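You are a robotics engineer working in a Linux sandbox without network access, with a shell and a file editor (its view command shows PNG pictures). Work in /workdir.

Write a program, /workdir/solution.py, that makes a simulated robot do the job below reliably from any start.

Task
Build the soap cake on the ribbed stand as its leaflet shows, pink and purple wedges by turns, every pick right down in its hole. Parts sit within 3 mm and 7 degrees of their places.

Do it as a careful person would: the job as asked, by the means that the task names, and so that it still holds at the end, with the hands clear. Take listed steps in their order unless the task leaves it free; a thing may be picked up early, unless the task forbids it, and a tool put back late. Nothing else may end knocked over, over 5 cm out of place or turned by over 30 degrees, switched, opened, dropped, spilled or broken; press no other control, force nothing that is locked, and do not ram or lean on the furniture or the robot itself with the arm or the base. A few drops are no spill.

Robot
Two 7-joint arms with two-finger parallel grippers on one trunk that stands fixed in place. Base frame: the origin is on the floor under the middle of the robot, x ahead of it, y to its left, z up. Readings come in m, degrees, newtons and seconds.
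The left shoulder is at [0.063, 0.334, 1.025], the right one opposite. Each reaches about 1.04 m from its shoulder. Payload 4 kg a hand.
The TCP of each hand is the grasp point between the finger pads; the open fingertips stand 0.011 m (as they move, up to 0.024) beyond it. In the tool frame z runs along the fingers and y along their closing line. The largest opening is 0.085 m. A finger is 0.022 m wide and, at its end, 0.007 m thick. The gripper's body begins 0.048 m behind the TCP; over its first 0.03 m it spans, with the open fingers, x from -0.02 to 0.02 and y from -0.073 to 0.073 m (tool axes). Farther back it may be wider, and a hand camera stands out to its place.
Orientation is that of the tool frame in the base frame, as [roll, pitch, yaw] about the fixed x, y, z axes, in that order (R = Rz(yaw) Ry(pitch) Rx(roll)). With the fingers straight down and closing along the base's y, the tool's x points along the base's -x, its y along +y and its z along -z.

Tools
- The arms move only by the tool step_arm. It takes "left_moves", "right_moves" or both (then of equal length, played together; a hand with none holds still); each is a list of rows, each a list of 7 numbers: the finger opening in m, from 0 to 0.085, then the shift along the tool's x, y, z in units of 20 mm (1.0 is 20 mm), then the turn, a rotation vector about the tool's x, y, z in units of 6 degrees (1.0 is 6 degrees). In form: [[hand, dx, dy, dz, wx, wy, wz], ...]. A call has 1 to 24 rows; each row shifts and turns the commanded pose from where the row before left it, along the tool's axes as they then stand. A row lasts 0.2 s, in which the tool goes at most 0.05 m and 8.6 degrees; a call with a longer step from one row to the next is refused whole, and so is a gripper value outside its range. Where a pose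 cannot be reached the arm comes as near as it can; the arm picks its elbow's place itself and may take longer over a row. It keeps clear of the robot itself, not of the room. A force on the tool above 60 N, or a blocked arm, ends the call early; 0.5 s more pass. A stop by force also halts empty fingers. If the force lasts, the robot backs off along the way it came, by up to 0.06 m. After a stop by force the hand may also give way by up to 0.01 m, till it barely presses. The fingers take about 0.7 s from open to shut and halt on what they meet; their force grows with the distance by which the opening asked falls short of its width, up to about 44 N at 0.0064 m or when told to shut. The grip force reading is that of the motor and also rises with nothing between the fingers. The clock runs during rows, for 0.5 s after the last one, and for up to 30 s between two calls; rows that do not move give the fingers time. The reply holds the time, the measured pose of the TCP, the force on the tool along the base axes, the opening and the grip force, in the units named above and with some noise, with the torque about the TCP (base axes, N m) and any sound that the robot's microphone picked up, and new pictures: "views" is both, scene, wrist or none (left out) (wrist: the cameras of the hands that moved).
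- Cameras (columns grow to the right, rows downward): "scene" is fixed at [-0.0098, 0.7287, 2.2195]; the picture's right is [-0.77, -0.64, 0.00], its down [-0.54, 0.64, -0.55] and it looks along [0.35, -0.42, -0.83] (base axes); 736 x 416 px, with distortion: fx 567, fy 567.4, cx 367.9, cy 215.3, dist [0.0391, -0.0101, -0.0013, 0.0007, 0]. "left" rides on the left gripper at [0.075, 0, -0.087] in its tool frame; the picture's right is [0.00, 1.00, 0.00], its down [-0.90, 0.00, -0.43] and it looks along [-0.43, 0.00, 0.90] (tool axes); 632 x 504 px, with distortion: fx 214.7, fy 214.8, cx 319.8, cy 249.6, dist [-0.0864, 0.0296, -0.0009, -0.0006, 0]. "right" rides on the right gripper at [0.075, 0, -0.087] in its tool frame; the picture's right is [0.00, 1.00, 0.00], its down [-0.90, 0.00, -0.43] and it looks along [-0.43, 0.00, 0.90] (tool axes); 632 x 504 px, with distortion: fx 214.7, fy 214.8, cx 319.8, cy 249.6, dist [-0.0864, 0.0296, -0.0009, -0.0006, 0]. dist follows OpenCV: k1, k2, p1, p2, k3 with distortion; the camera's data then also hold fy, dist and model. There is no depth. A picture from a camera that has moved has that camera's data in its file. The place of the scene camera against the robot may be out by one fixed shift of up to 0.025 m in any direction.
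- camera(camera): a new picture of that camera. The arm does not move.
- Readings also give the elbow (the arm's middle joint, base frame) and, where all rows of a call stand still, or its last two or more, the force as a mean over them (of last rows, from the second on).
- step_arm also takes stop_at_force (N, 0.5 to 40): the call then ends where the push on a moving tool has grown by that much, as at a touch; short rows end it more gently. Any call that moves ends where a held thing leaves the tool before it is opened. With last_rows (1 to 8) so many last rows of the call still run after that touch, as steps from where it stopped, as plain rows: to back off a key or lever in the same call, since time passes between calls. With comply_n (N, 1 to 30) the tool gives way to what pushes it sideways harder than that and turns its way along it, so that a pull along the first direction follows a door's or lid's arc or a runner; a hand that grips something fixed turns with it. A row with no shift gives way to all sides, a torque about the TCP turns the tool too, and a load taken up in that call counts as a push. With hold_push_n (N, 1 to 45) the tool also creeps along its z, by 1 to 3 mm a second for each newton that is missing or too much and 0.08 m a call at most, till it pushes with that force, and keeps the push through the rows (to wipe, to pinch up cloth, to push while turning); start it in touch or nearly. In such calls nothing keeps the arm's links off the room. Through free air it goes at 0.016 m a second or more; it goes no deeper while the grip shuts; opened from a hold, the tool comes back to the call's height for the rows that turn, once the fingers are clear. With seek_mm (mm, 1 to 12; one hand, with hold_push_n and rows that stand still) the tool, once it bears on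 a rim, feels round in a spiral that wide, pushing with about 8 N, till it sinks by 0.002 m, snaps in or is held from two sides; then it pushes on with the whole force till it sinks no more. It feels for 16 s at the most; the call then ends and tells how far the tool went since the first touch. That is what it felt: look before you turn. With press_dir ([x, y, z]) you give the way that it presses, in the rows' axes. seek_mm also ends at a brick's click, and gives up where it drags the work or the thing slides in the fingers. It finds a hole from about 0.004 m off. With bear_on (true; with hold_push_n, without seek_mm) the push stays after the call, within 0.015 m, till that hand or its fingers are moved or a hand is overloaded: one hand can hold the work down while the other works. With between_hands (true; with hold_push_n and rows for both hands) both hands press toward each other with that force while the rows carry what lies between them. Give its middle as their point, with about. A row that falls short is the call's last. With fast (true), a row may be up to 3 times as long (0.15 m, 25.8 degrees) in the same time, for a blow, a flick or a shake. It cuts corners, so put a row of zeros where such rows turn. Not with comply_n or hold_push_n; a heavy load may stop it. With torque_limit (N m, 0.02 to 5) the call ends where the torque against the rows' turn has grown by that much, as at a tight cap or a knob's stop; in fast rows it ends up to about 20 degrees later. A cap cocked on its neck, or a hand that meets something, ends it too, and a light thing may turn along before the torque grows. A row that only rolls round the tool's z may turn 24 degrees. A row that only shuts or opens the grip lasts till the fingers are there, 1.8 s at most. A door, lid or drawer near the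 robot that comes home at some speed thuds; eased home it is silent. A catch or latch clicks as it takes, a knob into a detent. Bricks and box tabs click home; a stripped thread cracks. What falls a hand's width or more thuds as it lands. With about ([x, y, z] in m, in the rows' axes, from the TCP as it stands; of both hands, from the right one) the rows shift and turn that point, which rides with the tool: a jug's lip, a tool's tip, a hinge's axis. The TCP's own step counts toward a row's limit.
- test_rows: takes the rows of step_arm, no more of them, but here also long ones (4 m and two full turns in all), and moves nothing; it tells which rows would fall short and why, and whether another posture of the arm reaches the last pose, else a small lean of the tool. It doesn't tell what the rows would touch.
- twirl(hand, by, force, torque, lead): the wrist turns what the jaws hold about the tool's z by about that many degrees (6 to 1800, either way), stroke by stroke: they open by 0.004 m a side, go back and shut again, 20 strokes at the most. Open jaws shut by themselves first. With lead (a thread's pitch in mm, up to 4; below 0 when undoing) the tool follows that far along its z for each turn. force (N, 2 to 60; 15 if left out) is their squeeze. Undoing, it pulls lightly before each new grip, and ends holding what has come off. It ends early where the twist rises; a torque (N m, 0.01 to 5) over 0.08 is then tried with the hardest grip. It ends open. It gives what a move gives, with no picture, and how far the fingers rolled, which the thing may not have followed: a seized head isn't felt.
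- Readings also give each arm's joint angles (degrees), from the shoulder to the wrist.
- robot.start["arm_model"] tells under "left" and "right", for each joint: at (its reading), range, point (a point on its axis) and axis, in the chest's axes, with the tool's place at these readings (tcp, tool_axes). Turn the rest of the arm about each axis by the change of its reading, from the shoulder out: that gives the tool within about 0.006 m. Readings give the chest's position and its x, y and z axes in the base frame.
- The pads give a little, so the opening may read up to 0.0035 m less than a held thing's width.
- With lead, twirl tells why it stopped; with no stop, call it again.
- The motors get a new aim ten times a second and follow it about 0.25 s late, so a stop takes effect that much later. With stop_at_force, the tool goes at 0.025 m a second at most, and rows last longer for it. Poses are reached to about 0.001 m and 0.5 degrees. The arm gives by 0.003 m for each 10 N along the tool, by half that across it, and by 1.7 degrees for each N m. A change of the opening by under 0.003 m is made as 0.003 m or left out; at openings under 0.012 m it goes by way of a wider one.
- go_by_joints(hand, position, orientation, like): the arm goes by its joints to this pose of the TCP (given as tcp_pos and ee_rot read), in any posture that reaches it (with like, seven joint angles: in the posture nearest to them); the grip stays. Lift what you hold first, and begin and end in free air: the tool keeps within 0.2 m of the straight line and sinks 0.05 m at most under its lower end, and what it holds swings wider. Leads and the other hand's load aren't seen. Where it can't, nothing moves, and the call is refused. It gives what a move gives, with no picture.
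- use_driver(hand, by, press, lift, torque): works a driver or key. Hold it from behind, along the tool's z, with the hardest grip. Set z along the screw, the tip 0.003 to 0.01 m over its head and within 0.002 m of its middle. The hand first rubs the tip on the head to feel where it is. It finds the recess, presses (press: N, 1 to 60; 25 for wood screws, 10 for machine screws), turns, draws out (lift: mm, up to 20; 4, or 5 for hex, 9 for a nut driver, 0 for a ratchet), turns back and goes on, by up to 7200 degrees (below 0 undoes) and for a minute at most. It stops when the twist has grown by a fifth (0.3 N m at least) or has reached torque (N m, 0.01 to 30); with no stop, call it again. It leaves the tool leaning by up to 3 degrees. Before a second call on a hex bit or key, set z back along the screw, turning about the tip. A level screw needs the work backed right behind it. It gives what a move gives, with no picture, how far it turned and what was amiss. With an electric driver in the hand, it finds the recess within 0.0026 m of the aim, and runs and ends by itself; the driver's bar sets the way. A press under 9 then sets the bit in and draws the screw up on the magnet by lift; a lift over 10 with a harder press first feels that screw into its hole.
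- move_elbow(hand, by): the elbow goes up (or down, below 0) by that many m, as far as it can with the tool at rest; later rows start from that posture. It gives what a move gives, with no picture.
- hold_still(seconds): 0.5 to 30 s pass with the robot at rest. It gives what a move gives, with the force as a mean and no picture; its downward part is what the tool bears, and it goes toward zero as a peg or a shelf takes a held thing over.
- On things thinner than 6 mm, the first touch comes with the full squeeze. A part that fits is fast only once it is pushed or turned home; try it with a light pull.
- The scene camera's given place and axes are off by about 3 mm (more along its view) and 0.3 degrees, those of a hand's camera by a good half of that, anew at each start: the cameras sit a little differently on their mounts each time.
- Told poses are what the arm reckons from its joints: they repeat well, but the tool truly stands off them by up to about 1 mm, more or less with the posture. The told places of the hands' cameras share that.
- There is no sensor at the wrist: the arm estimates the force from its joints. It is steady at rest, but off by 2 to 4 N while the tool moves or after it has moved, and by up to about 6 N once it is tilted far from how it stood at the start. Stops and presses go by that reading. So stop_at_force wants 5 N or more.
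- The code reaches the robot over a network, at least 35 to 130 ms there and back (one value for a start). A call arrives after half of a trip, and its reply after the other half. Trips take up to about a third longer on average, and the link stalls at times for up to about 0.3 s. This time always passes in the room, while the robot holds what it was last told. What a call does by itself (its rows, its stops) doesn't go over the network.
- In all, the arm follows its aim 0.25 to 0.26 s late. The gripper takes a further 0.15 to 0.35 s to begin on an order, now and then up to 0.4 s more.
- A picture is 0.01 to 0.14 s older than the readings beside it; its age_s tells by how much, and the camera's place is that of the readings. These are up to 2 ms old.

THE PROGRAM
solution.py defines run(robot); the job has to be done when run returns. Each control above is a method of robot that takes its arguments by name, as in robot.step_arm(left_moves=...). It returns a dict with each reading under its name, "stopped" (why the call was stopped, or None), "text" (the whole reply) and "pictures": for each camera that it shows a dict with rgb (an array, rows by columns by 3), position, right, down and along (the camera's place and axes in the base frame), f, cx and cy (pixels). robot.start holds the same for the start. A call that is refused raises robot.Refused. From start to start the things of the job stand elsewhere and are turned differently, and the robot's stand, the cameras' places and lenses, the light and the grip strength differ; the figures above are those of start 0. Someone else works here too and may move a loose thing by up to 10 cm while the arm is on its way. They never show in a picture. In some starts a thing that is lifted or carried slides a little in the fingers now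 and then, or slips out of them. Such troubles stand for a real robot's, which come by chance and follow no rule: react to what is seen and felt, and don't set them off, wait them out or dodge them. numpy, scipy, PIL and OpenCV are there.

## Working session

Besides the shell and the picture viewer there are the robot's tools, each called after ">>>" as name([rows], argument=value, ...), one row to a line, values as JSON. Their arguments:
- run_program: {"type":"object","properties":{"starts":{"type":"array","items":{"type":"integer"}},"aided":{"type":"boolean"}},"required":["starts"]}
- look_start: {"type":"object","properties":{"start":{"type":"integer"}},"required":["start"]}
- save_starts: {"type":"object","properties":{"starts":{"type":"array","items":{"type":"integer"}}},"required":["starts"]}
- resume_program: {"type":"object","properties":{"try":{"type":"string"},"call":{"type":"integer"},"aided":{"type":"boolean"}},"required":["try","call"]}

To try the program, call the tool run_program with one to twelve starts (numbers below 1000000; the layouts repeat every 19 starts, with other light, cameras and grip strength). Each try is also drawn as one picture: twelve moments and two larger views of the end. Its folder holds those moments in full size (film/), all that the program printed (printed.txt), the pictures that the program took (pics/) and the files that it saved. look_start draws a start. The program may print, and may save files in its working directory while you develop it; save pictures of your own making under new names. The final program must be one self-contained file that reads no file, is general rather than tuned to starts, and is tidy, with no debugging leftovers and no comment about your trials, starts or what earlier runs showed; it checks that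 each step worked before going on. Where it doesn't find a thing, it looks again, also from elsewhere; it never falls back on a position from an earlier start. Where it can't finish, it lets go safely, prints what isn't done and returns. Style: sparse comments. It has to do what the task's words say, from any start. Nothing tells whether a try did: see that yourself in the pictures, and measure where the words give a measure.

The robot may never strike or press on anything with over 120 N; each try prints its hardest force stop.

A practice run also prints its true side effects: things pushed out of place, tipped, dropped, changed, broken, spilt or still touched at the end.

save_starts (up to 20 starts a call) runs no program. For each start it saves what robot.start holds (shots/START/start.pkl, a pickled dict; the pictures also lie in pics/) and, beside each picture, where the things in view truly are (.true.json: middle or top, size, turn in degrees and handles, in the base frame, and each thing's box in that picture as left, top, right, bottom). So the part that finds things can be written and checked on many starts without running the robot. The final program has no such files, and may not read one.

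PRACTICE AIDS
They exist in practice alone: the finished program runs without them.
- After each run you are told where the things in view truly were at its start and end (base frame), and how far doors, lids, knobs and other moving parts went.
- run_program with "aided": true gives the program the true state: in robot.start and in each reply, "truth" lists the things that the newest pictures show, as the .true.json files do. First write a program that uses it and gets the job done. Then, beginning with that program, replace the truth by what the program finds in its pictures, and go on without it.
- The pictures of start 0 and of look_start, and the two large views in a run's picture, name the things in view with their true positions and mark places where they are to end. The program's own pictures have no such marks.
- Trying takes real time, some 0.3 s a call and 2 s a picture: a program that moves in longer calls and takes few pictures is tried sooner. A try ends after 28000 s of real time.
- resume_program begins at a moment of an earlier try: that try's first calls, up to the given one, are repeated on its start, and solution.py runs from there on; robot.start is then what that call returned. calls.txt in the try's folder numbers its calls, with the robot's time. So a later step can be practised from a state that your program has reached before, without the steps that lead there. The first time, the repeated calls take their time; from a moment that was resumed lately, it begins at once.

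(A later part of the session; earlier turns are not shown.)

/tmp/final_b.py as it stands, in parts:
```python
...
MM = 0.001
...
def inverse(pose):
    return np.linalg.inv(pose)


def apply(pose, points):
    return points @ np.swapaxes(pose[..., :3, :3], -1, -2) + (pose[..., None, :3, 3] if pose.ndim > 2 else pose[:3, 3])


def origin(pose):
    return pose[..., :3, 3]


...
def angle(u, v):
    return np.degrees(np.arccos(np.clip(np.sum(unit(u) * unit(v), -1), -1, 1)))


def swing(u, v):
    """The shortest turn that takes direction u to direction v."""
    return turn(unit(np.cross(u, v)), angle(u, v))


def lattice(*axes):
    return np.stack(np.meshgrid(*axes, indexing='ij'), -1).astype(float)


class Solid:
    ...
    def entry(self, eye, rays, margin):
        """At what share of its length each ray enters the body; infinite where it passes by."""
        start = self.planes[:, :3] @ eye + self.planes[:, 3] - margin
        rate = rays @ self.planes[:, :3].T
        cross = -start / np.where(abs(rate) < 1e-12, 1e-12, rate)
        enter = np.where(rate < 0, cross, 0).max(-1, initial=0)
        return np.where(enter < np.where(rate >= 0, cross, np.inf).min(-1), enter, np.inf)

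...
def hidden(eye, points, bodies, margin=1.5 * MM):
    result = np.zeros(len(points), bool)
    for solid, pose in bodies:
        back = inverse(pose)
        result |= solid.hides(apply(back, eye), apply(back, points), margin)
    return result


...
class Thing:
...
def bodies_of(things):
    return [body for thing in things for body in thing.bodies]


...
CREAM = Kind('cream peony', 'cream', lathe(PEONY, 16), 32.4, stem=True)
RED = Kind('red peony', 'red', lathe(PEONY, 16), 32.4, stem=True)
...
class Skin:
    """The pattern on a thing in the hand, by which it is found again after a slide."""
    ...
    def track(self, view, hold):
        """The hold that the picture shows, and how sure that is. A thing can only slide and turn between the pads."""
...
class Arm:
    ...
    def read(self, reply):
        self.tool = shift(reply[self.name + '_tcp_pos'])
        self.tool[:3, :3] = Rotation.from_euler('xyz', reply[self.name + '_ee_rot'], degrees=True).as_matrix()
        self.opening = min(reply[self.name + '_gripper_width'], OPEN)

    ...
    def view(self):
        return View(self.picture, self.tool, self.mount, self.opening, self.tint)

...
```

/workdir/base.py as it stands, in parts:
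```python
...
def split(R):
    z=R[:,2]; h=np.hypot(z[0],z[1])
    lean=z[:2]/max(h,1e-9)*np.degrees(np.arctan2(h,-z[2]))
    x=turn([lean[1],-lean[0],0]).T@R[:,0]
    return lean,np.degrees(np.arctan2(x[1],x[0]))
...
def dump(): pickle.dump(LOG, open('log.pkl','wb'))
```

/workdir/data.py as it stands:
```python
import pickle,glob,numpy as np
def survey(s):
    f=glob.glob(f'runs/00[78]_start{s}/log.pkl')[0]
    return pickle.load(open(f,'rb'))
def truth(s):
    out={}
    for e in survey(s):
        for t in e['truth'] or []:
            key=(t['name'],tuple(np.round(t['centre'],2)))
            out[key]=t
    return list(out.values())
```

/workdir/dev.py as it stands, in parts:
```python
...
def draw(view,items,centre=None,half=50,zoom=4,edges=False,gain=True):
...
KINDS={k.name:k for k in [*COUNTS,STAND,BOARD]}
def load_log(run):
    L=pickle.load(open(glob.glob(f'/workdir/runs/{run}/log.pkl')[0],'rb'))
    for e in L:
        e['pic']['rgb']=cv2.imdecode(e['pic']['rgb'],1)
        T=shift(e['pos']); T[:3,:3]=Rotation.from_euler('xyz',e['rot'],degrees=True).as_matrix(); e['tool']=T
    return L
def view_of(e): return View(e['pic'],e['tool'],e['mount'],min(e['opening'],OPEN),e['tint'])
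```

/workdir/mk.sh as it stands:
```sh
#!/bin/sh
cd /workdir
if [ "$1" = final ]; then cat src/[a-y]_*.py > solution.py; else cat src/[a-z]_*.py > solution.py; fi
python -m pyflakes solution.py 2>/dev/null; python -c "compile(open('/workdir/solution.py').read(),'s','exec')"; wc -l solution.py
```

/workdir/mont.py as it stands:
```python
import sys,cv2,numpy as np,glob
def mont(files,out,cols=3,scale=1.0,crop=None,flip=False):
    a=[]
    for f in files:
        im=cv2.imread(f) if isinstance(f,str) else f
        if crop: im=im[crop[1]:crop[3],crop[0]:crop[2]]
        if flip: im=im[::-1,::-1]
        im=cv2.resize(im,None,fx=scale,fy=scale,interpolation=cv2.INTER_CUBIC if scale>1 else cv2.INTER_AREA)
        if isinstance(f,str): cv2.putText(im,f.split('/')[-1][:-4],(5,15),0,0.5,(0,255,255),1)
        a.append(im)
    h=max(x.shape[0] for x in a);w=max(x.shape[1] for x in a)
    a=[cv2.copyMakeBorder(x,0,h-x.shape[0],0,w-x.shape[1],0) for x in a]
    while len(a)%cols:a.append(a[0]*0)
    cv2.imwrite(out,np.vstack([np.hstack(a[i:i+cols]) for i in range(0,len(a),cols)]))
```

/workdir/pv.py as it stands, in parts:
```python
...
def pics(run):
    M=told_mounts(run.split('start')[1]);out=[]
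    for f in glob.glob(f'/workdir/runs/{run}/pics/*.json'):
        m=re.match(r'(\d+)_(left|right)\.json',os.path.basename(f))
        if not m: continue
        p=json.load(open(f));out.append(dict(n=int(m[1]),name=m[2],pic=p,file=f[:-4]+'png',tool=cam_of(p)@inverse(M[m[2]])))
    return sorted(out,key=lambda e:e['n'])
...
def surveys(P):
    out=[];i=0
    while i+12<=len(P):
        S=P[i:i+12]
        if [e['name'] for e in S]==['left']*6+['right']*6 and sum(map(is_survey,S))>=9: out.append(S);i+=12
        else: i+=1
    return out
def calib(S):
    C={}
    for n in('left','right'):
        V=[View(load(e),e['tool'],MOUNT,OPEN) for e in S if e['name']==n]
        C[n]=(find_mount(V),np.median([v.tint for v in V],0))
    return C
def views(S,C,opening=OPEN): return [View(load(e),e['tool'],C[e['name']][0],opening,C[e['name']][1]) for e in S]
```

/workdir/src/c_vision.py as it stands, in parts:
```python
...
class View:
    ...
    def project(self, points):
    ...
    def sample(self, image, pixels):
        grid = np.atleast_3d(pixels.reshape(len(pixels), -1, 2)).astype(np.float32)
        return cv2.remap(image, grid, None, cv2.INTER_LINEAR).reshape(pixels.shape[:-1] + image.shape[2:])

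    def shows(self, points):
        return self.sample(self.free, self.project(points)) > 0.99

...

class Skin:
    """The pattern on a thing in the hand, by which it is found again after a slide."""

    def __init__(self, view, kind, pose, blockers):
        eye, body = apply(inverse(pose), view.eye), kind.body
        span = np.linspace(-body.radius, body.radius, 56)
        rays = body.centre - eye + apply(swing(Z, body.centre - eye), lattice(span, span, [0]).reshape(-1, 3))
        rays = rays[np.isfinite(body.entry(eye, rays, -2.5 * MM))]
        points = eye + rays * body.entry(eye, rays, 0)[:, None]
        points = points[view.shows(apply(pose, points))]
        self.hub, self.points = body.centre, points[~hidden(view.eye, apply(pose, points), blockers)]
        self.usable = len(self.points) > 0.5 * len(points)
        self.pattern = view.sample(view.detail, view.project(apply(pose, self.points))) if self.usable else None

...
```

View /workdir/v/b.png

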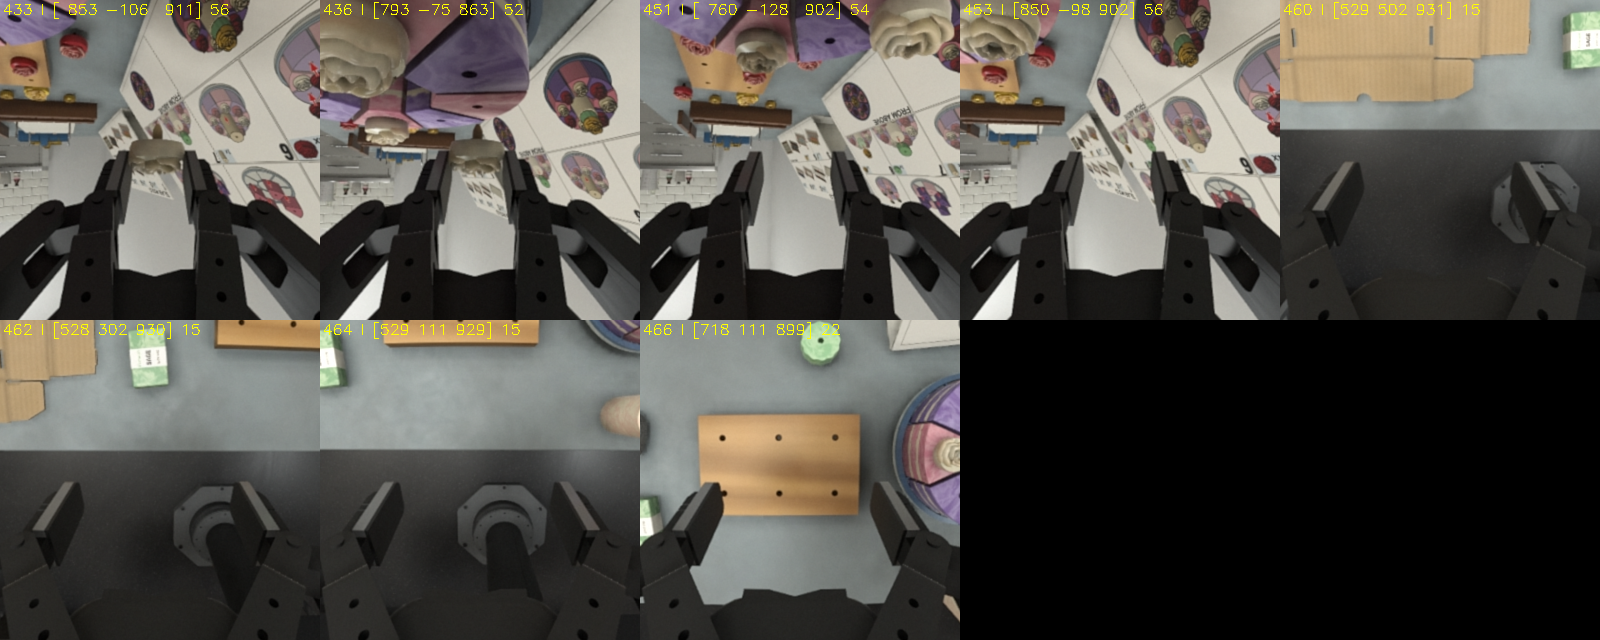

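View /workdir/v/a.png

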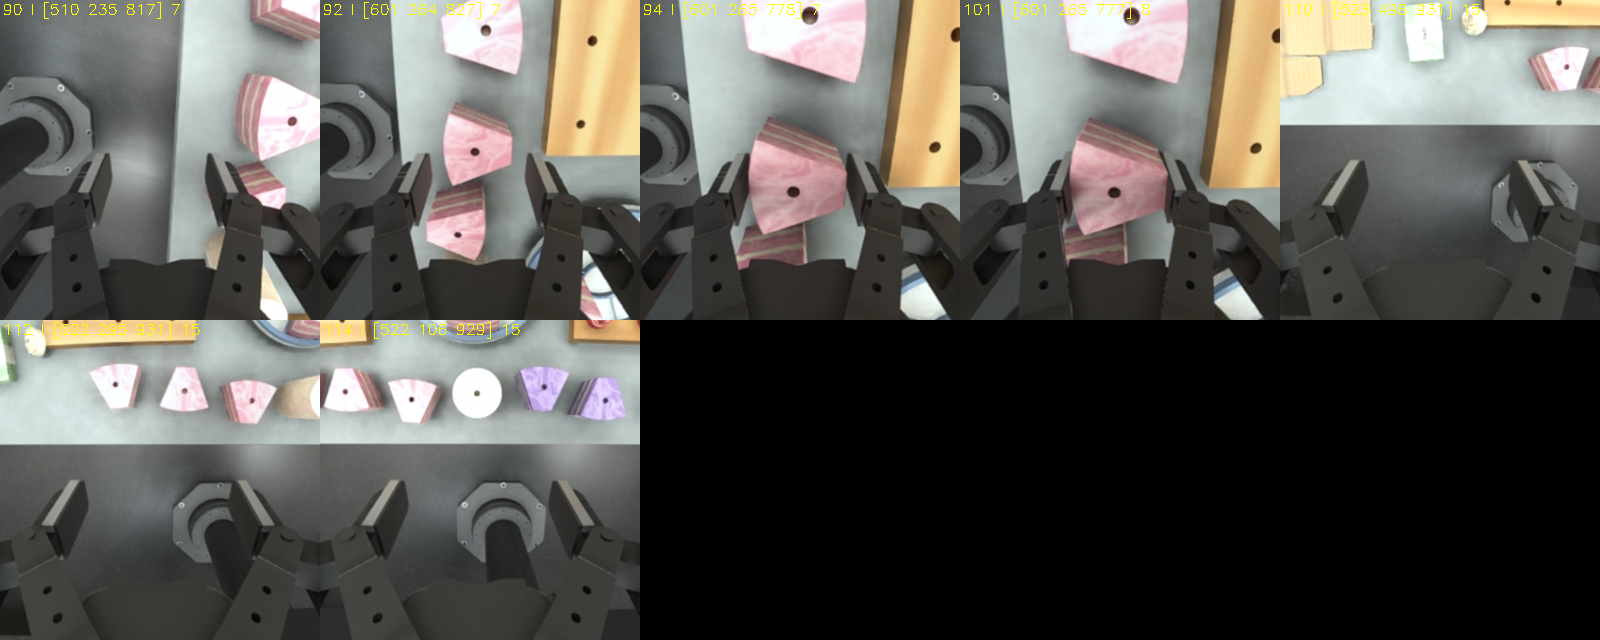

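```bash
cd /workdir && export OMP_NUM_THREADS=1 OPENBLAS_NUM_THREADS=1; python - <<'E'
import sys; sys.argv=['x']
from pv import *
P=pics('018_start61');SS=surveys(P);C=calib(SS[0]);c=np.array([.78,-.085,.82])
V=sorted(views(SS[1],C),key=lambda v:angle(v.eye-c,Z))[:3]
a=[cv2.resize(draw(v,[],c,110,2),(400,400)) for v in V]
b=[cv2.resize(cv2.imread(e['file'])[0:400,116:516],(400,400)) for e in P if e['n'] in(451,453)]
nx=[e for e in P if e['n']>SS[1][-1]['n']][:4]
print([(e['n'],e['name'],(origin(e['tool'])*1000).round()) for e in nx])
b.append(cv2.imread(nx[3]['file'])[50:450,116:516])
cv2.imwrite('v/a.png',np.vstack([np.hstack(a),np.hstack(b)]))
E
```

```text
[(490, 'left', array([852., -70., 924.])), (492, 'left', array([ 761., -131.,  924.])), (494, 'left', array([791., -72., 876.])), (496, 'left', array([791., -72., 854.]))]
```

View /workdir/v/a.png

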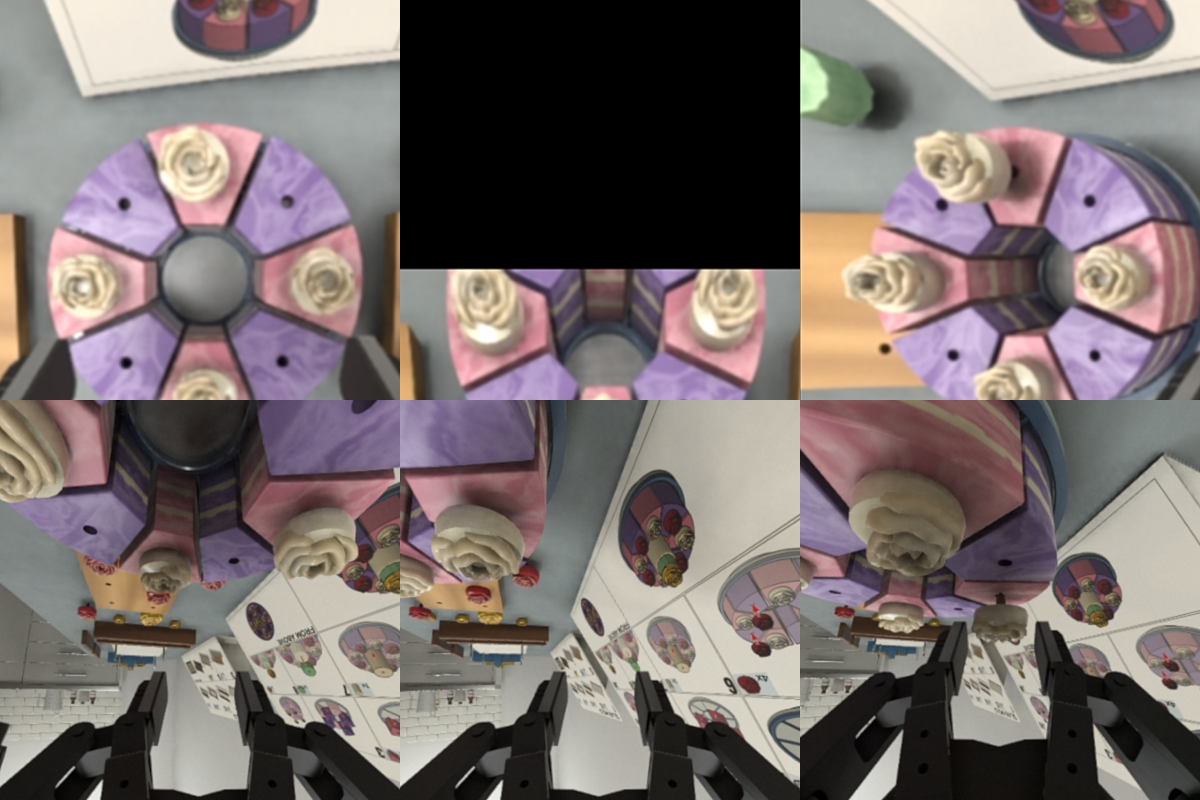

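```bash
cd /workdir && ./mk.sh
```

```text
1633 solution.py
```

>>> run_program(starts=[61], aided=true)

```text
start 61: the program ran to its end; ended at 1473 s after 820 calls; force stops 0; side effects: none; picture: runs/020_start61/film.png
truly, at the start (base frame, m): pink soap wedge middle [0.597, -0.003, 0.762], turned -2.0 degrees; cream soap peony middle [0.689, 0.069, 0.761], turned -90.0 degrees; pink soap wedge middle [0.614, 0.086, 0.762], turned 173.0 degrees; cream soap peony middle [0.83, 0.215, 0.755], turned -121.0 degrees; pink soap wedge middle [0.589, 0.162, 0.762], turned -179.0 degrees; cream soap peony middle [0.661, 0.252, 0.755], turned 15.0 degrees; pink soap wedge middle [0.564, 0.254, 0.762], turned -1.0 degrees; cream soap peony middle [0.761, 0.029, 0.752], turned 6.0 degrees; purple soap wedge middle [0.583, -0.159, 0.762], turned -62.0 degrees; red soap peony middle [0.689, -0.239, 0.761], turned -90.0 degrees; purple soap wedge middle [0.592, -0.241, 0.762], turned -178.0 degrees; red soap peony middle [0.816, -0.248, 0.755], turned 50.0 degrees; purple soap wedge middle [0.599, -0.317, 0.762], turned 4.0 degrees; red soap peony middle [0.643, -0.43, 0.755], turned 69.0 degrees; purple soap wedge middle [0.555, -0.408, 0.762], turned 26.0 degrees; red soap peony middle [0.755, -0.305, 0.761], turned 120.0 degrees
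truly, at the end (base frame, m): pink soap wedge middle [0.741, -0.14, 0.792], turned -90.0 degrees; cream soap peony middle [0.741, -0.142, 0.818], turned -167.0 degrees; pink soap wedge middle [0.686, -0.085, 0.792], turned -180.0 degrees; cream soap peony middle [0.684, -0.085, 0.818], turned 149.0 degrees; pink soap wedge middle [0.741, -0.03, 0.792], turned 90.0 degrees; cream soap peony middle [0.74, -0.028, 0.818], turned -69.0 degrees; pink soap wedge middle [0.796, -0.086, 0.792], turned 0.0 degrees; cream soap peony middle [0.798, -0.086, 0.818], turned 123.0 degrees; purple soap wedge middle [0.779, -0.124, 0.792], turned -45.0 degrees; red soap peony middle [0.701, -0.044, 0.818], turned 61.0 degrees; purple soap wedge middle [0.779, -0.046, 0.792], turned 45.0 degrees; red soap peony middle [0.78, -0.126, 0.818], turned 80.0 degrees; purple soap wedge middle [0.702, -0.045, 0.792], turned 135.0 degrees; red soap peony middle [0.781, -0.045, 0.818], turned -173.0 degrees; purple soap wedge middle [0.701, -0.123, 0.792], turned -135.0 degrees; red soap peony middle [0.7, -0.123, 0.818], turned 82.0 degrees
the purple wedge has moved
the cream peony does not go into its place
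The cake is built.
```

```bash
cd /workdir && f=runs/020_start61/log.txt; n=$(grep -n "MISHAP the cream" $f | head -1 | cut -d: -f1); s=$(head -$n $f | grep -n "TAKE" | tail -1 | cut -d: -f1); sed -n "${s},${n}p" $f | grep -v "rows\|feel off" | cut -c1-190; echo; p=$(head -$n $f | grep -n " base " | tail -1 | cut -d: -f1); sed -n "${p},${n}p" $f | grep "stop_at_force\|feel" | grep -A1 STOP | grep -v '^--' | cut -c1-135 | head -30
```

```text
[420] TAKE cream peony left at [760.65  30.28 752.3 ] err [-0.35  1.28  0.3 ] tilt 40.8/40 hand tilt 14
[426]  refit cream peony 2 0.67 moved [-0.5  -0.88 -0.36] at [760.12  29.43 751.97] err [-0.88  0.43 -0.03] tilt 41.1/40
[428]  refit cream peony 1 0.54 moved [ 0.15  0.43 -0.01] at [760.3   29.86 752.32] err [-0.7   0.86  0.32] tilt 41.1/40
[430]  refit cream peony 1 0.53 moved [ 0.02  0.89 -0.02] at [760.19  30.32 752.31] err [-0.81  1.32  0.31] tilt 41.1/40
[430]  refit cream peony 4 0.58 moved [ 0.11  0.21 -0.5 ] at [760.28  29.67 751.86] err [-0.72  0.67 -0.14] tilt 41.5/40
[433]  skin 815 True
[434] PUT cream peony [797.07 -86.07 815.  ]
[436]  load 0.51 at [ 767.03 -145.89  887.55] err [ 0.03  0.11 -0.45] tilt 0.1/1 SLID [-12.62  -0.25  18.63] [-0.   3.5 -0. ] now at [ 773.88 -166.9   886.28] err [  6.88 -20.9   -1.72] tilt
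[438]  load 0.70 at [ 867.14 -137.42  887.67] err [  8.14 -20.42  -0.33] tilt 3.2/5 
[438]  refit pink wedge 2 0.80 moved [-0.61  1.16 -0.84] at [794.46 -84.87 791.67] err [ 0.46 -0.87 -0.33] tilt 0.0/0 dyaw -0.5
[438]  base True seat [796.46 -84.92 815.  ] yaw -1.5
[441]  load 0.67 at [796.58 -84.57 839.95] err [  6.58 -20.57  -0.05] tilt 0.1/5 
[441]  refit pink wedge 3 0.77 moved [-0.01  0.01 -0.84] at [794.45 -84.85 791.67] err [ 0.45 -0.85 -0.33] tilt 0.0/0 dyaw -0.5
[441]  base True seat [796.45 -84.91 815.  ] yaw -1.5
[492] MISHAP the cream peony does not go into its place

[444]    822s l rows 16 {'stop_at_force': 8.0} at [786.2 -52.2 850.3] w 32.8 F [-0.1, -0.8, -1.3] T [-0.17, -0.19, 0.3] q [  8  69 -11 
[444]  feel off [ 0.23  0.58 17.42] 0.32
[447]    826s l rows 15 {'stop_at_force': 8.0} at [786.8 -55.3 850.2] w 32.8 F [-1.6, -1.5, -1.9] T [-0.06, -0.22, 0.28] q [  8  69 -11
[447]  feel off [ 0.03 -0.15 17.32] 0.09
[450]    830s l rows 16 {'stop_at_force': 8.0} at [785.4 -51.  850.4] w 32.8 F [0.0, -1.8, -1.6] T [-0.17, -0.16, 0.08] q [  7  69 -12 
[450]  feel off [ 0.22 -0.59 17.52] 0.68
[456]    838s l rows 15 {'stop_at_force': 8.0} at [789.2 -51.9 850.4] w 32.8 F [0.2, -1.1, -1.6] T [-0.1, -0.21, 0.2] q [  8  69 -11  5
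[456]  feel off [ 0.85  0.09 17.52] 0.10
[463]    846s l rows 16 {'stop_at_force': 8.0} at [784.  -54.2 850.4] w 32.8 F [0.2, -0.2, -1.0] T [-0.07, -0.25, 0.17] q [  8  68 -12 
[463]  feel off [ 0.4  -0.63 17.52] 0.46
[466]    850s l rows 16 {'stop_at_force': 8.0} at [787.8 -57.2 850.3] w 32.8 F [-1.0, -0.5, -1.3] T [-0.05, -0.13, 0.28] q [  8  69 -11
[466]  feel off [ 0.24  0.32 17.42] 0.34
[470]    856s l rows 15 {'stop_at_force': 8.0} at [784.7 -48.1 850.4] w 32.8 F [-0.8, -0.6, -1.4] T [-0.05, -0.29, 0.26] q [  7  68 -12
[470]  feel off [ 0.31 -0.06 17.52] 0.59
[474]    861s l rows 15 {'stop_at_force': 8.0} at [789.1 -54.3 850.4] w 32.8 F [-0.2, 0.1, -1.4] T [-0.25, -0.15, 0.21] q [  8  69 -12 
[474]  feel off [-0.04  0.06 17.52] 0.23
[477]    866s l rows 16 {'stop_at_force': 8.0} at [783.1 -52.4 850.5] w 32.8 F [0.7, -0.1, -3.9] T [-0.23, -0.22, 0.04] q [  7  68 -12 
[477]  feel off [ 0.29 -1.2  17.62] 0.29
[483]    873s l rows 15 {'stop_at_force': 8.0} at [784.2 -56.6 850.3] w 32.8 F [-1.0, -0.8, -1.4] T [-0.03, -0.29, 0.29] q [  8  68 -12
[483]  feel off [-0.2  -0.66 17.42] 0.32
[486]    878s l rows 15 {'stop_at_force': 8.0} at [787.4 -51.3 849.4] w 32.8 F [0.1, -0.9, -3.4] T [-0.04, -0.25, 0.09] q [  7  69 -12 
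[486]  feel off [-0.15 -1.68 16.52] 0.42
[489]    883s l rows 16 {'stop_at_force': 8.0} at [788.7 -60.3 850.4] w 32.8 F [-0.3, -0.8, -2.5] T [-0.26, -0.23, 0.21] q [  8  69 -12
[489]  feel off [ 0.35 -0.41 17.52] 0.24
[492]    888s l rows 15 {'stop_at_force': 8.0} at [784.1 -45.3 850.4] w 32.8 F [0.2, -0.7, -1.4] T [-0.12, -0.22, 0.15] q [  7  68 -12 
[492]  feel off [ 0.5   0.37 17.52] 0.24
```

```bash
cd /workdir && cat > t30.py <<'E'
from dev import *
# t30.py RUN n_ref n1 n2.. : held thing with the hold as believed before each picture
L={e['n']:e for e in load_log(sys.argv[1])};ims=[];dets=[]
for n in map(int,sys.argv[2:]):
    e=L[n];v=view_of(e);k=KINDS[e['load'][0]];pose=v.tool@e['load'][1];c=apply(v.tool,np.array([0,0,0.015]))
    ims.append(draw(v,[(k.marks,pose)],c,65,3))
    w=copy.copy(v);w.rgb=np.dstack([v.detail*200+128]*3);dets.append(draw(w,[],c,65,3,gain=False))
cv2.imwrite('v/a.png',np.vstack([np.hstack(ims),np.hstack(dets)]))
E
python t30.py 020_start61 433 436 438 441; cat slides.py | head -40
```

```text
from dev import *
import itertools
for run in sys.argv[1:]:
  for d in sorted(glob.glob(f'runs/{run}*')):
    L=load_log(d[5:]);n=0;out=[]
    for held,G in itertools.groupby(L,lambda e:e['load'] and e['load'][0]):
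        if not held: continue
        G=list(G);k=KINDS[held];n+=1;rows=[];h=G[0]['load'][1]
        for e in G:
            p=e['tool']@h;c=apply(p,np.array([0,0,0.003]) if k in(CREAM,RED) else k.body.centre)
            C=[t for t in e['truth'] or [] if held.split()[0] in t['name']]
            if not C: continue
            b=min(C,key=lambda t:np.linalg.norm(c-t['centre']))
            w=(np.array(b['centre'])-c)/MM
            rows.append((e['n'],w@e['tool'][:3,:3],b.get('tilt'),angle(p[:3,2],Z),w[2]))
        if any(np.linalg.norm(r[1])>2.2 and np.linalg.norm(r[1])<60 or abs(r[2]-r[3])>3.5 for r in rows):
            out.append(f'  {held[:9]} ht{angle(G[0]["tool"][:3,2],-Z):.0f} '+' '.join(f'{r[0]}:{r[1].round(0).astype(int)}t{r[2]}/{r[3]:.0f}' for r in rows))
    print(d,n,'carries');print('\n'.join(out))
```

View /workdir/v/a.png

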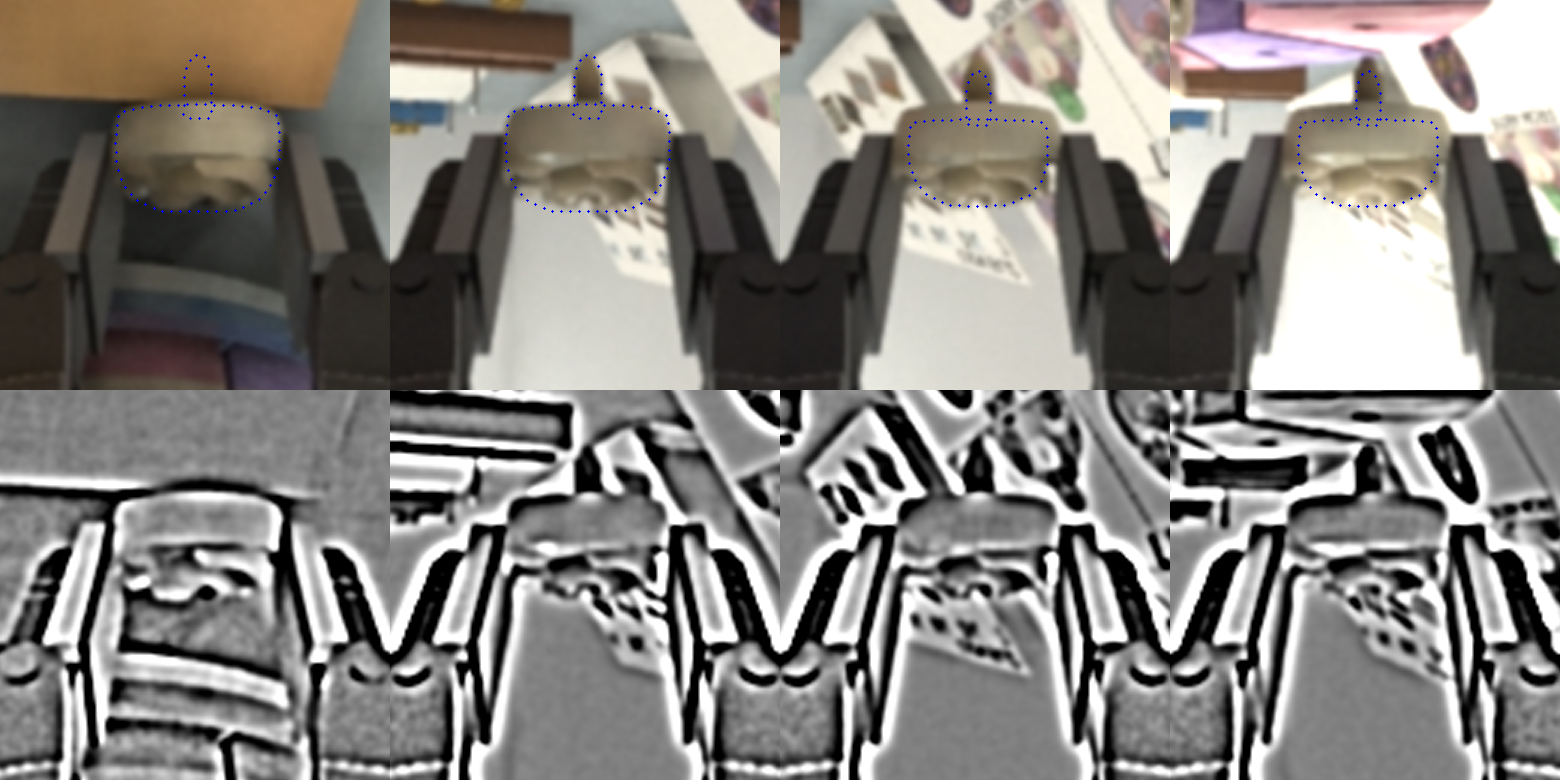

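```bash
cd /workdir && cat > t31.py <<'E'
from dev import *
import itertools,os
from multiprocessing import Pool
# t31.py [variant file]: the tracker on all logged carries
if len(sys.argv)>1: exec(open(sys.argv[1]).read())
def one(d):
    cv2.setNumThreads(1);L=load_log(d);out=[]
    for key,G in itertools.groupby(L,lambda e:e['load'] and (e['load'][0],e['name'])):
        if not key: continue
        G=list(G);k=KINDS[key[0]];h=G[0]['load'][1];skin=None;e0=None
        def err(e,h):
            p=e['tool']@h;c=apply(p,np.array([0,0,0.003]) if k in(CREAM,RED) else k.body.centre)
            C=[t for t in e['truth'] or [] if k.name.split()[0] in t['name'] and 'soap' in t['name']]
            if not C: return None
            b=min(C,key=lambda t:np.linalg.norm(c-t['centre']))
            return np.r_[(c-b['centre'])/MM@e['tool'][:3,:3],angle(p[:3,2],Z)-b.get('tilt',0)]
        h0=h
        for i,e in enumerate(G):
            v=view_of(e)
            if not(skin and skin.usable):
                skin=Skin(v,k,v.tool@h,bodies_of([Thing(KINDS[n],p) for n,p in e['things']]) if i==0 else ());e0=err(e,h);continue
            t=time.time();h2,m=skin.track(v,h);moved=h2 is not h;h=h2;a,b=err(e,h),err(e,h0)
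            if a is not None and e0 is not None and np.linalg.norm(b[:3])<45: out.append((d,e['n'],k.name,m,moved,a-e0,b-e0,time.time()-t))
    return out
if __name__=='__main__':
    D=[d[5:] for r in ('012','013','014','015','020') for d in sorted(glob.glob(f'runs/{r}*'))]
    with Pool(2) as p: R=sum(p.map(one,D,1),[])
    pickle.dump(R,open('v/track.pkl','wb'))
    A=np.array([r[5] for r in R]);B=np.array([r[6] for r in R]);M=np.array([r[3] for r in R]);na,nb=np.linalg.norm(A[:,:3],axis=1),np.linalg.norm(B[:,:3],axis=1)
    print(len(R),'true slides',(nb>2.5).sum(),'merit',np.percentile(M,[0,1,5,50]).round(2),'err of slid',np.percentile(na[nb>2.5],[50,90,100]).round(1),'err of others',np.percentile(na[nb<=2.5],[50,99,100]).round(1),'moves w/o slide',sum(r[4] for r,n in zip(R,nb) if n<1.5),'t',np.mean([r[7] for r in R]).round(2))
    for r,n in zip(R,na):
        if n>2.6 or r[3]<0.45 or abs(r[5][3])>5: print(r[0],r[1],r[2][:9],f'{r[3]:.2f}',r[4],r[5].round(1),r[6].round(0))
E
export OMP_NUM_THREADS=1 OPENBLAS_NUM_THREADS=1; time python t31.py
```

```text
1319 true slides 71 merit [0.39 0.55 0.66 0.91] err of slid [1.3 2.7 4.4] err of others [ 0.8  2.8 22.9] moves w/o slide 24 t 0.07
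012_start13 410 cream peo 0.64 False [ 0.4  0.4  0.6 -5.4] [ 0.  0.  1. -5.]
012_start13 413 cream peo 0.64 False [ 0.6  0.4 -0.  -5.3] [ 1.  0. -0. -5.]
012_start13 474 red peony 0.78 False [ 0.8  0.8 -0.1 -5.9] [ 1.  1. -0. -6.]
012_start13 476 red peony 0.79 False [ 1.   0.   0.3 -5.9] [ 1.  0.  0. -6.]
012_start13 479 red peony 0.80 False [ 1.   0.2  0.1 -5.8] [ 1.  0.  0. -6.]
012_start17 340 cream peo 0.66 True [ 2.5  1.6  0.6 -3.5] [ 1.  1. -0. -4.]
012_start17 342 cream peo 0.69 False [ 2.7  1.2 -0.1 -1.7] [ 2.  0. -1. -2.]
012_start17 345 cream peo 0.68 False [ 2.7  0.9  0.2 -4.5] [ 2.  0. -1. -3.]
012_start17 377 cream peo 0.81 False [ 1.   0.7 -0.3 -5.1] [ 1.  1. -0. -5.]
012_start17 379 cream peo 0.76 False [ 1.1  1.4 -0.5 -5.1] [ 1.  1. -0. -5.]
012_start17 382 cream peo 0.81 False [ 0.7  1.3 -0.2 -5.2] [ 1.  1. -0. -5.]
012_start2 526 red peony 0.79 True [ 2.1  0.1 -1.6  0.1] [ 1.  0. -4.  0.]
012_start2 528 red peony 0.80 False [ 1.9 -0.1 -1.9  0.1] [ 1. -0. -5.  0.]
012_start3 629 red peony 0.85 True [ 2.4  0.7 -1.3 -2.9] [ 2.  0. -2. -3.]
012_start5 541 red peony 0.88 True [ 1.8  0.3 -2.1 -0.2] [ 3.  0. -4. -0.]
012_start5 544 red peony 0.91 False [ 1.9 -0.6 -2.2 -1.4] [ 3. -1. -4. -1.]
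013_start1 324 cream peo 0.46 False [ 2.5  1.4 -0.2 -2.6] [ 2.  1. -0. -1.]
013_start7 493 cream peo 0.68 True [-2.7 -0.8  4.3  0.9] [ 0. -1.  0. -0.]
013_start7 495 cream peo 0.75 False [-2.8 -0.8  5.5  1.5] [ 0. -1.  1.  1.]
013_start7 498 cream peo 0.75 False [-3.2 -0.7  4.6 -0.5] [-0. -0.  0.  1.]
013_start7 562 red peony 0.77 False [-0.5  0.6 -0.3 -5.1] [-0.  1. -0. -5.]
013_start7 565 red peony 0.78 False [-0.6  0.7 -0.1 -5.1] [-1.  1. -0. -5.]
013_start7 628 red peony 0.78 False [-0.2  0.2  0.1 -5. ] [-0.  0.  0. -5.]
014_start27 430 cream peo 0.72 False [ 0.3  1.   0.8 -6.5] [ 0.  1.  0. -5.]
014_start29 560 cream peo 0.64 False [ -0.   -0.2  -0.8 -78.4] [ -0.  -0.  -1. -78.]
014_start29 562 cream peo 0.66 False [ -0.5  -0.1  -0.4 -79. ] [ -0.  -0.  -0. -79.]
014_start29 565 cream peo 0.65 False [  0.3   0.4  -0.9 -79.6] [  0.   0.  -1. -80.]
014_start29 597 cream peo 0.97 False [-0.2  0.1 -0.7  5. ] [-0.  0. -1.  5.]
014_start29 718 cream peo 0.68 False [ 2.8 -1.2  0.2 -1.1] [ 3. -1.  0. -1.]
014_start33 394 cream peo 0.57 True [ 0.6 -0.5  0.2 -5.9] [ 0. -0. -1. -6.]
014_start33 396 cream peo 0.61 False [ 0.   0.4  0.9 -5.7] [-0.  1. -0. -6.]
014_start33 399 cream peo 0.58 False [ 0.6  0.4  0.9 -7.3] [ 0.  1. -0. -7.]
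014_start35 399 cream peo 0.61 False [-0.8  0.6  0.8 -6.2] [ 0.  0. -0. -2.]
014_start35 429 red peony 0.86 False [ 0.2  0.3  0.5 -5.6] [ 0.  0.  0. -6.]
014_start35 431 red peony 0.84 False [ 0.2 -0.6  0.6 -5.6] [ 0. -1.  1. -6.]
014_start35 434 red peony 0.86 False [-0.1  0.2  0.4 -5.3] [-0.  0.  0. -5.]
014_start38 565 red peony 0.76 True [ 1.8 -0.2 -0.8 -6.1] [ 1.  0. -0. -7.]
014_start38 567 red peony 0.78 False [ 1.3 -0.1 -0.8 -6.4] [ 1.  0. -0. -7.]
014_start38 570 red peony 0.77 False [ 0.8 -0.4 -0.5 -8.3] [ 0. -0. -0. -7.]
014_start4 227 purple we 0.88 True [ 1.2 -1.7 -2.3 -1.4] [ 3. -2. -2. -3.]
014_start4 232 purple we 0.89 False [ 0.4 -1.6 -2.1 -1.4] [ 3. -2. -1. -3.]
014_start4 507 cream peo 0.66 False [-0.3  0.2  0.9 -5.4] [-0.  0.  1. -2.]
014_start4 605 red peony 0.84 True [-1.1  1.4  2.2  0.7] [-1.  1.  1.  0.]
014_start4 607 red peony 0.83 False [-1.2  1.5  3.   0.3] [-1.  1.  2. -0.]
014_start4 610 red peony 0.84 False [-1.3  1.8  2.1 -0.9] [-1.  1.  1. -0.]
015_start20 536 red peony 0.87 True [ 1.4 -0.6 -2.1  1.5] [ 1. -1. -4.  1.]
015_start20 541 red peony 0.85 False [ 1.4  0.2 -2.6 -0.2] [ 1.  0. -4.  1.]
015_start21 401 cream peo 0.52 False [ 1.6 -1.1 -1.9 -2.9] [ 1. -0. -2. -2.]
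015_start23 342 cream peo 0.75 False [-1.  -0.4  2.5 -1.1] [ 1. -0. -2. -1.]
015_start23 472 cream peo 0.39 False [-0.2  0.1  0.3 -3.9] [-0.  0.  0. -4.]
015_start23 629 red peony 0.83 False [ 2.2  0.1 -3.8 -1.1] [ 2.  0. -4. -1.]
015_start26 488 red peony 0.81 False [ 1.2 -1.   0.  -6.6] [ 1. -1.  0. -7.]
015_start26 490 red peony 0.78 False [ 1.1 -1.2  0.5 -6.7] [ 1. -1.  1. -7.]
015_start26 493 red peony 0.80 False [ 0.3 -1.4  0.  -6.5] [ 0. -1.  0. -6.]
020_start61 436 cream peo 0.51 True [-12.6   0.5  19.1   1. ] [-0.  1.  1. -2.]
020_start61 438 cream peo 0.70 False [-12.8   0.   18.8  -3.3] [-0.  0.  0. -2.]
020_start61 441 cream peo 0.67 False [-12.6   0.4  18.5  -6.4] [-0.  1.  0. -3.]
real	1m28.091s
user	2m31.962s
sys	0m14.673s
```

```bash
cd /workdir && sed -i 's/if n>2.6 or r\[3\]<0.45 or abs(r\[5\]\[3\])>5: print/if n>3.2 or r[3]<0.45: print/' t31.py && cat > va1.py <<'E'
_s=open('src/c_vision.py').read();exec(_s[_s.index('class Skin'):].replace('-2.5 * MM','-4 * MM'))
E
cat > va2.py <<'E'
MARG=float(os.environ.get('MARG',2.5));SIG=float(os.environ.get('SIG',2.5))
_old=Skin
class Skin(_old):
    def __init__(self, view, kind, pose, blockers):
        eye, body = apply(inverse(pose), view.eye), kind.body
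        span = np.linspace(-body.radius, body.radius, 56)
        rays = body.centre - eye + apply(swing(Z, body.centre - eye), lattice(span, span, [0]).reshape(-1, 3))
        rays = rays[np.isfinite(body.entry(eye, rays, -MARG * MM))]
        points = eye + rays * body.entry(eye, rays, 0)[:, None]
        points = points[view.shows(apply(pose, points))]
        self.hub, self.points = body.centre, points[~hidden(view.eye, apply(pose, points), blockers)]
        self.usable = len(self.points) > 0.5 * len(points)
        if self.usable:
            pixels = view.project(apply(pose, self.points))
            self.near = np.exp(-0.5 * np.sum((pixels[:, None] - pixels) ** 2, -1) / SIG ** 2).astype(np.float32)
            np.fill_diagonal(self.near,0.3)
            self.near[self.near<1e-4]=0
            self.pattern = self.texture(view, pixels[None])[0][0]
    def texture(self, view, pixels):
        if not hasattr(view,'light'): view.light=cv2.GaussianBlur(np.log(view.rgb.mean(-1)+4),(0,0),0.8)
        free, light = view.sample(view.free, pixels), view.sample(view.light, pixels)
        return np.tanh(6 * (light - (light * free) @ self.near / (free @ self.near + 1e-6))) * free, free
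    def likeness(self, view, holds):
        seen, free = self.texture(view, view.project(apply(view.tool @ holds, self.points)))
        return seen @ self.pattern / np.sqrt(np.sum(seen ** 2, 1) * (free @ self.pattern ** 2 + np.sum(self.pattern ** 2)) / 2 + 1e-9)
E
export OMP_NUM_THREADS=1 OPENBLAS_NUM_THREADS=1; python t31.py va1.py; echo; python t31.py va2.py; echo; MARG=3.5 python t31.py va2.py
```

```text
1319 true slides 71 merit [0.36 0.58 0.67 0.91] err of slid [1.4 3.2 4.4] err of others [ 0.9  3.1 18.8] moves w/o slide 30 t 0.06
012_start2 526 red peony 0.87 True [ 2.6  0.1 -2.   0.3] [ 1.  0. -4.  0.]
012_start2 528 red peony 0.88 False [ 2.3 -0.1 -2.3  0.3] [ 1. -0. -5.  0.]
012_start3 629 red peony 0.87 True [ 3.1  0.8 -1.5 -2.1] [ 2.  0. -2. -3.]
012_start5 541 red peony 0.90 True [ 2.5  0.3 -2.8  0.5] [ 3.  0. -4. -0.]
012_start5 544 red peony 0.92 False [ 2.6 -0.6 -2.9 -0.9] [ 3. -1. -4. -1.]
013_start7 493 cream peo 0.68 True [-2.3 -0.9  4.3 -0.3] [ 0. -1.  0. -0.]
013_start7 495 cream peo 0.74 False [-2.3 -0.9  5.5  1. ] [ 0. -1.  1.  1.]
013_start7 498 cream peo 0.73 False [-2.7 -0.7  4.5  1. ] [-0. -0.  0.  1.]
014_start4 607 red peony 0.84 False [-1.2  1.5  3.   0.3] [-1.  1.  2. -0.]
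015_start20 536 red peony 0.89 True [ 2.2 -0.6 -2.4  1.8] [ 1. -1. -4.  1.]
015_start20 541 red peony 0.86 False [ 2.2  0.3 -2.9  1.8] [ 1.  0. -4.  1.]
015_start21 399 cream peo 0.50 True [ 2.5 -0.9 -3.  -0.8] [ 1. -0. -2. -2.]
015_start21 401 cream peo 0.53 False [ 2.9 -1.  -3.1 -2.8] [ 1. -0. -2. -2.]
015_start21 404 cream peo 0.52 False [ 2.9 -0.1 -2.6 -2.9] [ 1.  0. -1. -1.]
015_start23 472 cream peo 0.36 False [-0.2  0.1  0.3 -3.9] [-0.  0.  0. -4.]
015_start23 629 red peony 0.83 False [ 2.2  0.1 -3.8 -1.1] [ 2.  0. -4. -1.]
020_start61 436 cream peo 0.53 True [-10.3   1.   15.7   1.3] [-0.  1.  1. -2.]
020_start61 438 cream peo 0.73 False [-10.6   0.6  15.4  -3.3] [-0.  0.  0. -2.]
020_start61 441 cream peo 0.67 False [-10.3   0.9  15.1  -6.1] [-0.  1.  0. -3.]

1319 true slides 71 merit [0.35 0.54 0.66 0.9 ] err of slid [1.4 3.1 4.4] err of others [ 0.8  2.5 10.2] moves w/o slide 20 t 0.11
012_start3 629 red peony 0.86 True [ 3.   0.8 -1.8 -3.1] [ 2.  0. -2. -3.]
012_start5 541 red peony 0.90 True [ 2.3  0.3 -2.7  0.3] [ 3.  0. -4. -0.]
012_start5 544 red peony 0.92 False [ 2.5 -0.6 -2.8 -1.2] [ 3. -1. -4. -1.]
014_start4 607 red peony 0.83 False [-1.2  1.5  3.   0.3] [-1.  1.  2. -0.]
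015_start20 541 red peony 0.86 False [ 1.7  0.2 -2.9  0.3] [ 1.  0. -4.  1.]
015_start23 472 cream peo 0.35 False [-0.2  0.1  0.3 -3.9] [-0.  0.  0. -4.]
015_start23 629 red peony 0.83 False [ 2.2  0.1 -3.8 -1.1] [ 2.  0. -4. -1.]
020_start61 436 cream peo 0.51 True [-5.1  0.6  8.9  3.3] [-0.  1.  1. -2.]
020_start61 438 cream peo 0.67 False [-5.3  0.2  8.6 -2.2] [-0.  0.  0. -2.]
020_start61 441 cream peo 0.63 False [-5.1  0.5  8.3 -4.1] [-0.  1.  0. -3.]

1319 true slides 71 merit [0.34 0.55 0.67 0.91] err of slid [1.3 3.5 4.4] err of others [0.9 3.4 7.1] moves w/o slide 27 t 0.1
012_start2 526 red peony 0.83 True [ 3.2  0.1 -2.4  1.3] [ 1.  0. -4.  0.]
012_start2 528 red peony 0.83 False [ 2.9 -0.1 -2.7  1.3] [ 1. -0. -5.  0.]
012_start2 531 red peony 0.84 False [ 3.   0.3 -2.3  1.3] [ 1.  0. -4.  0.]
012_start3 548 cream peo 0.53 True [-0.8  0.3  3.3  2.5] [ 1. -0. -0.  0.]
012_start3 553 cream peo 0.56 False [-1.4 -0.   3.2 -2.3] [ 0. -1. -0.  0.]
012_start3 629 red peony 0.86 True [ 3.3  0.7 -2.  -2.9] [ 2.  0. -2. -3.]
012_start3 632 red peony 0.87 False [ 2.6  0.6 -2.1 -2.5] [ 2.  0. -2. -3.]
012_start5 541 red peony 0.90 True [ 2.5  0.3 -2.8  0.5] [ 3.  0. -4. -0.]
012_start5 544 red peony 0.93 False [ 2.6 -0.6 -2.9 -0.9] [ 3. -1. -4. -1.]
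013_start7 493 cream peo 0.69 True [-3.1 -0.8  5.1  0.4] [ 0. -1.  0. -0.]
013_start7 495 cream peo 0.74 False [-3.1 -0.8  6.3  1. ] [ 0. -1.  1.  1.]
013_start7 498 cream peo 0.74 False [-3.5 -0.7  5.3  0. ] [-0. -0.  0.  1.]
013_start9 145 pink wedg 0.86 True [ 2.6  0.4 -2.3  0.3] [12.  0. -0. -0.]
014_start35 531 red peony 0.85 True [-1.7  0.1  2.9 -2.4] [ 0.  0.  0. -3.]
014_start35 536 red peony 0.88 False [-1.8  0.3  3.1 -2.6] [-0.  1.  0. -3.]
014_start4 607 red peony 0.83 False [-1.2  1.5  3.   0.3] [-1.  1.  2. -0.]
015_start20 541 red peony 0.85 False [ 1.8  0.2 -3.   0.3] [ 1.  0. -4.  1.]
015_start21 399 cream peo 0.47 True [ 2.4 -0.9 -3.3 -0. ] [ 1. -0. -2. -2.]
015_start21 401 cream peo 0.50 False [ 2.9 -1.  -3.4 -3. ] [ 1. -0. -2. -2.]
015_start21 404 cream peo 0.49 False [ 2.8 -0.1 -2.8 -3.6] [ 1.  0. -1. -1.]
015_start23 472 cream peo 0.34 False [-0.2  0.1  0.3 -3.9] [-0.  0.  0. -4.]
015_start23 629 red peony 0.82 False [ 2.2  0.1 -3.8 -1.1] [ 2.  0. -4. -1.]
015_start26 423 cream peo 0.60 True [-3.   0.7  3.1 -0.8] [-0.  1. -0. -3.]
015_start26 425 cream peo 0.65 False [-3.2  0.7  3.4  0.2] [-1.  1.  0. -3.]
015_start26 428 cream peo 0.63 False [-2.8  0.8  3.3  0.9] [-0.  1. -0. -2.]
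020_start61 544 cream peo 0.66 False [-2.   1.3  2.4  2.6] [-0.  1.  1.  3.]
```

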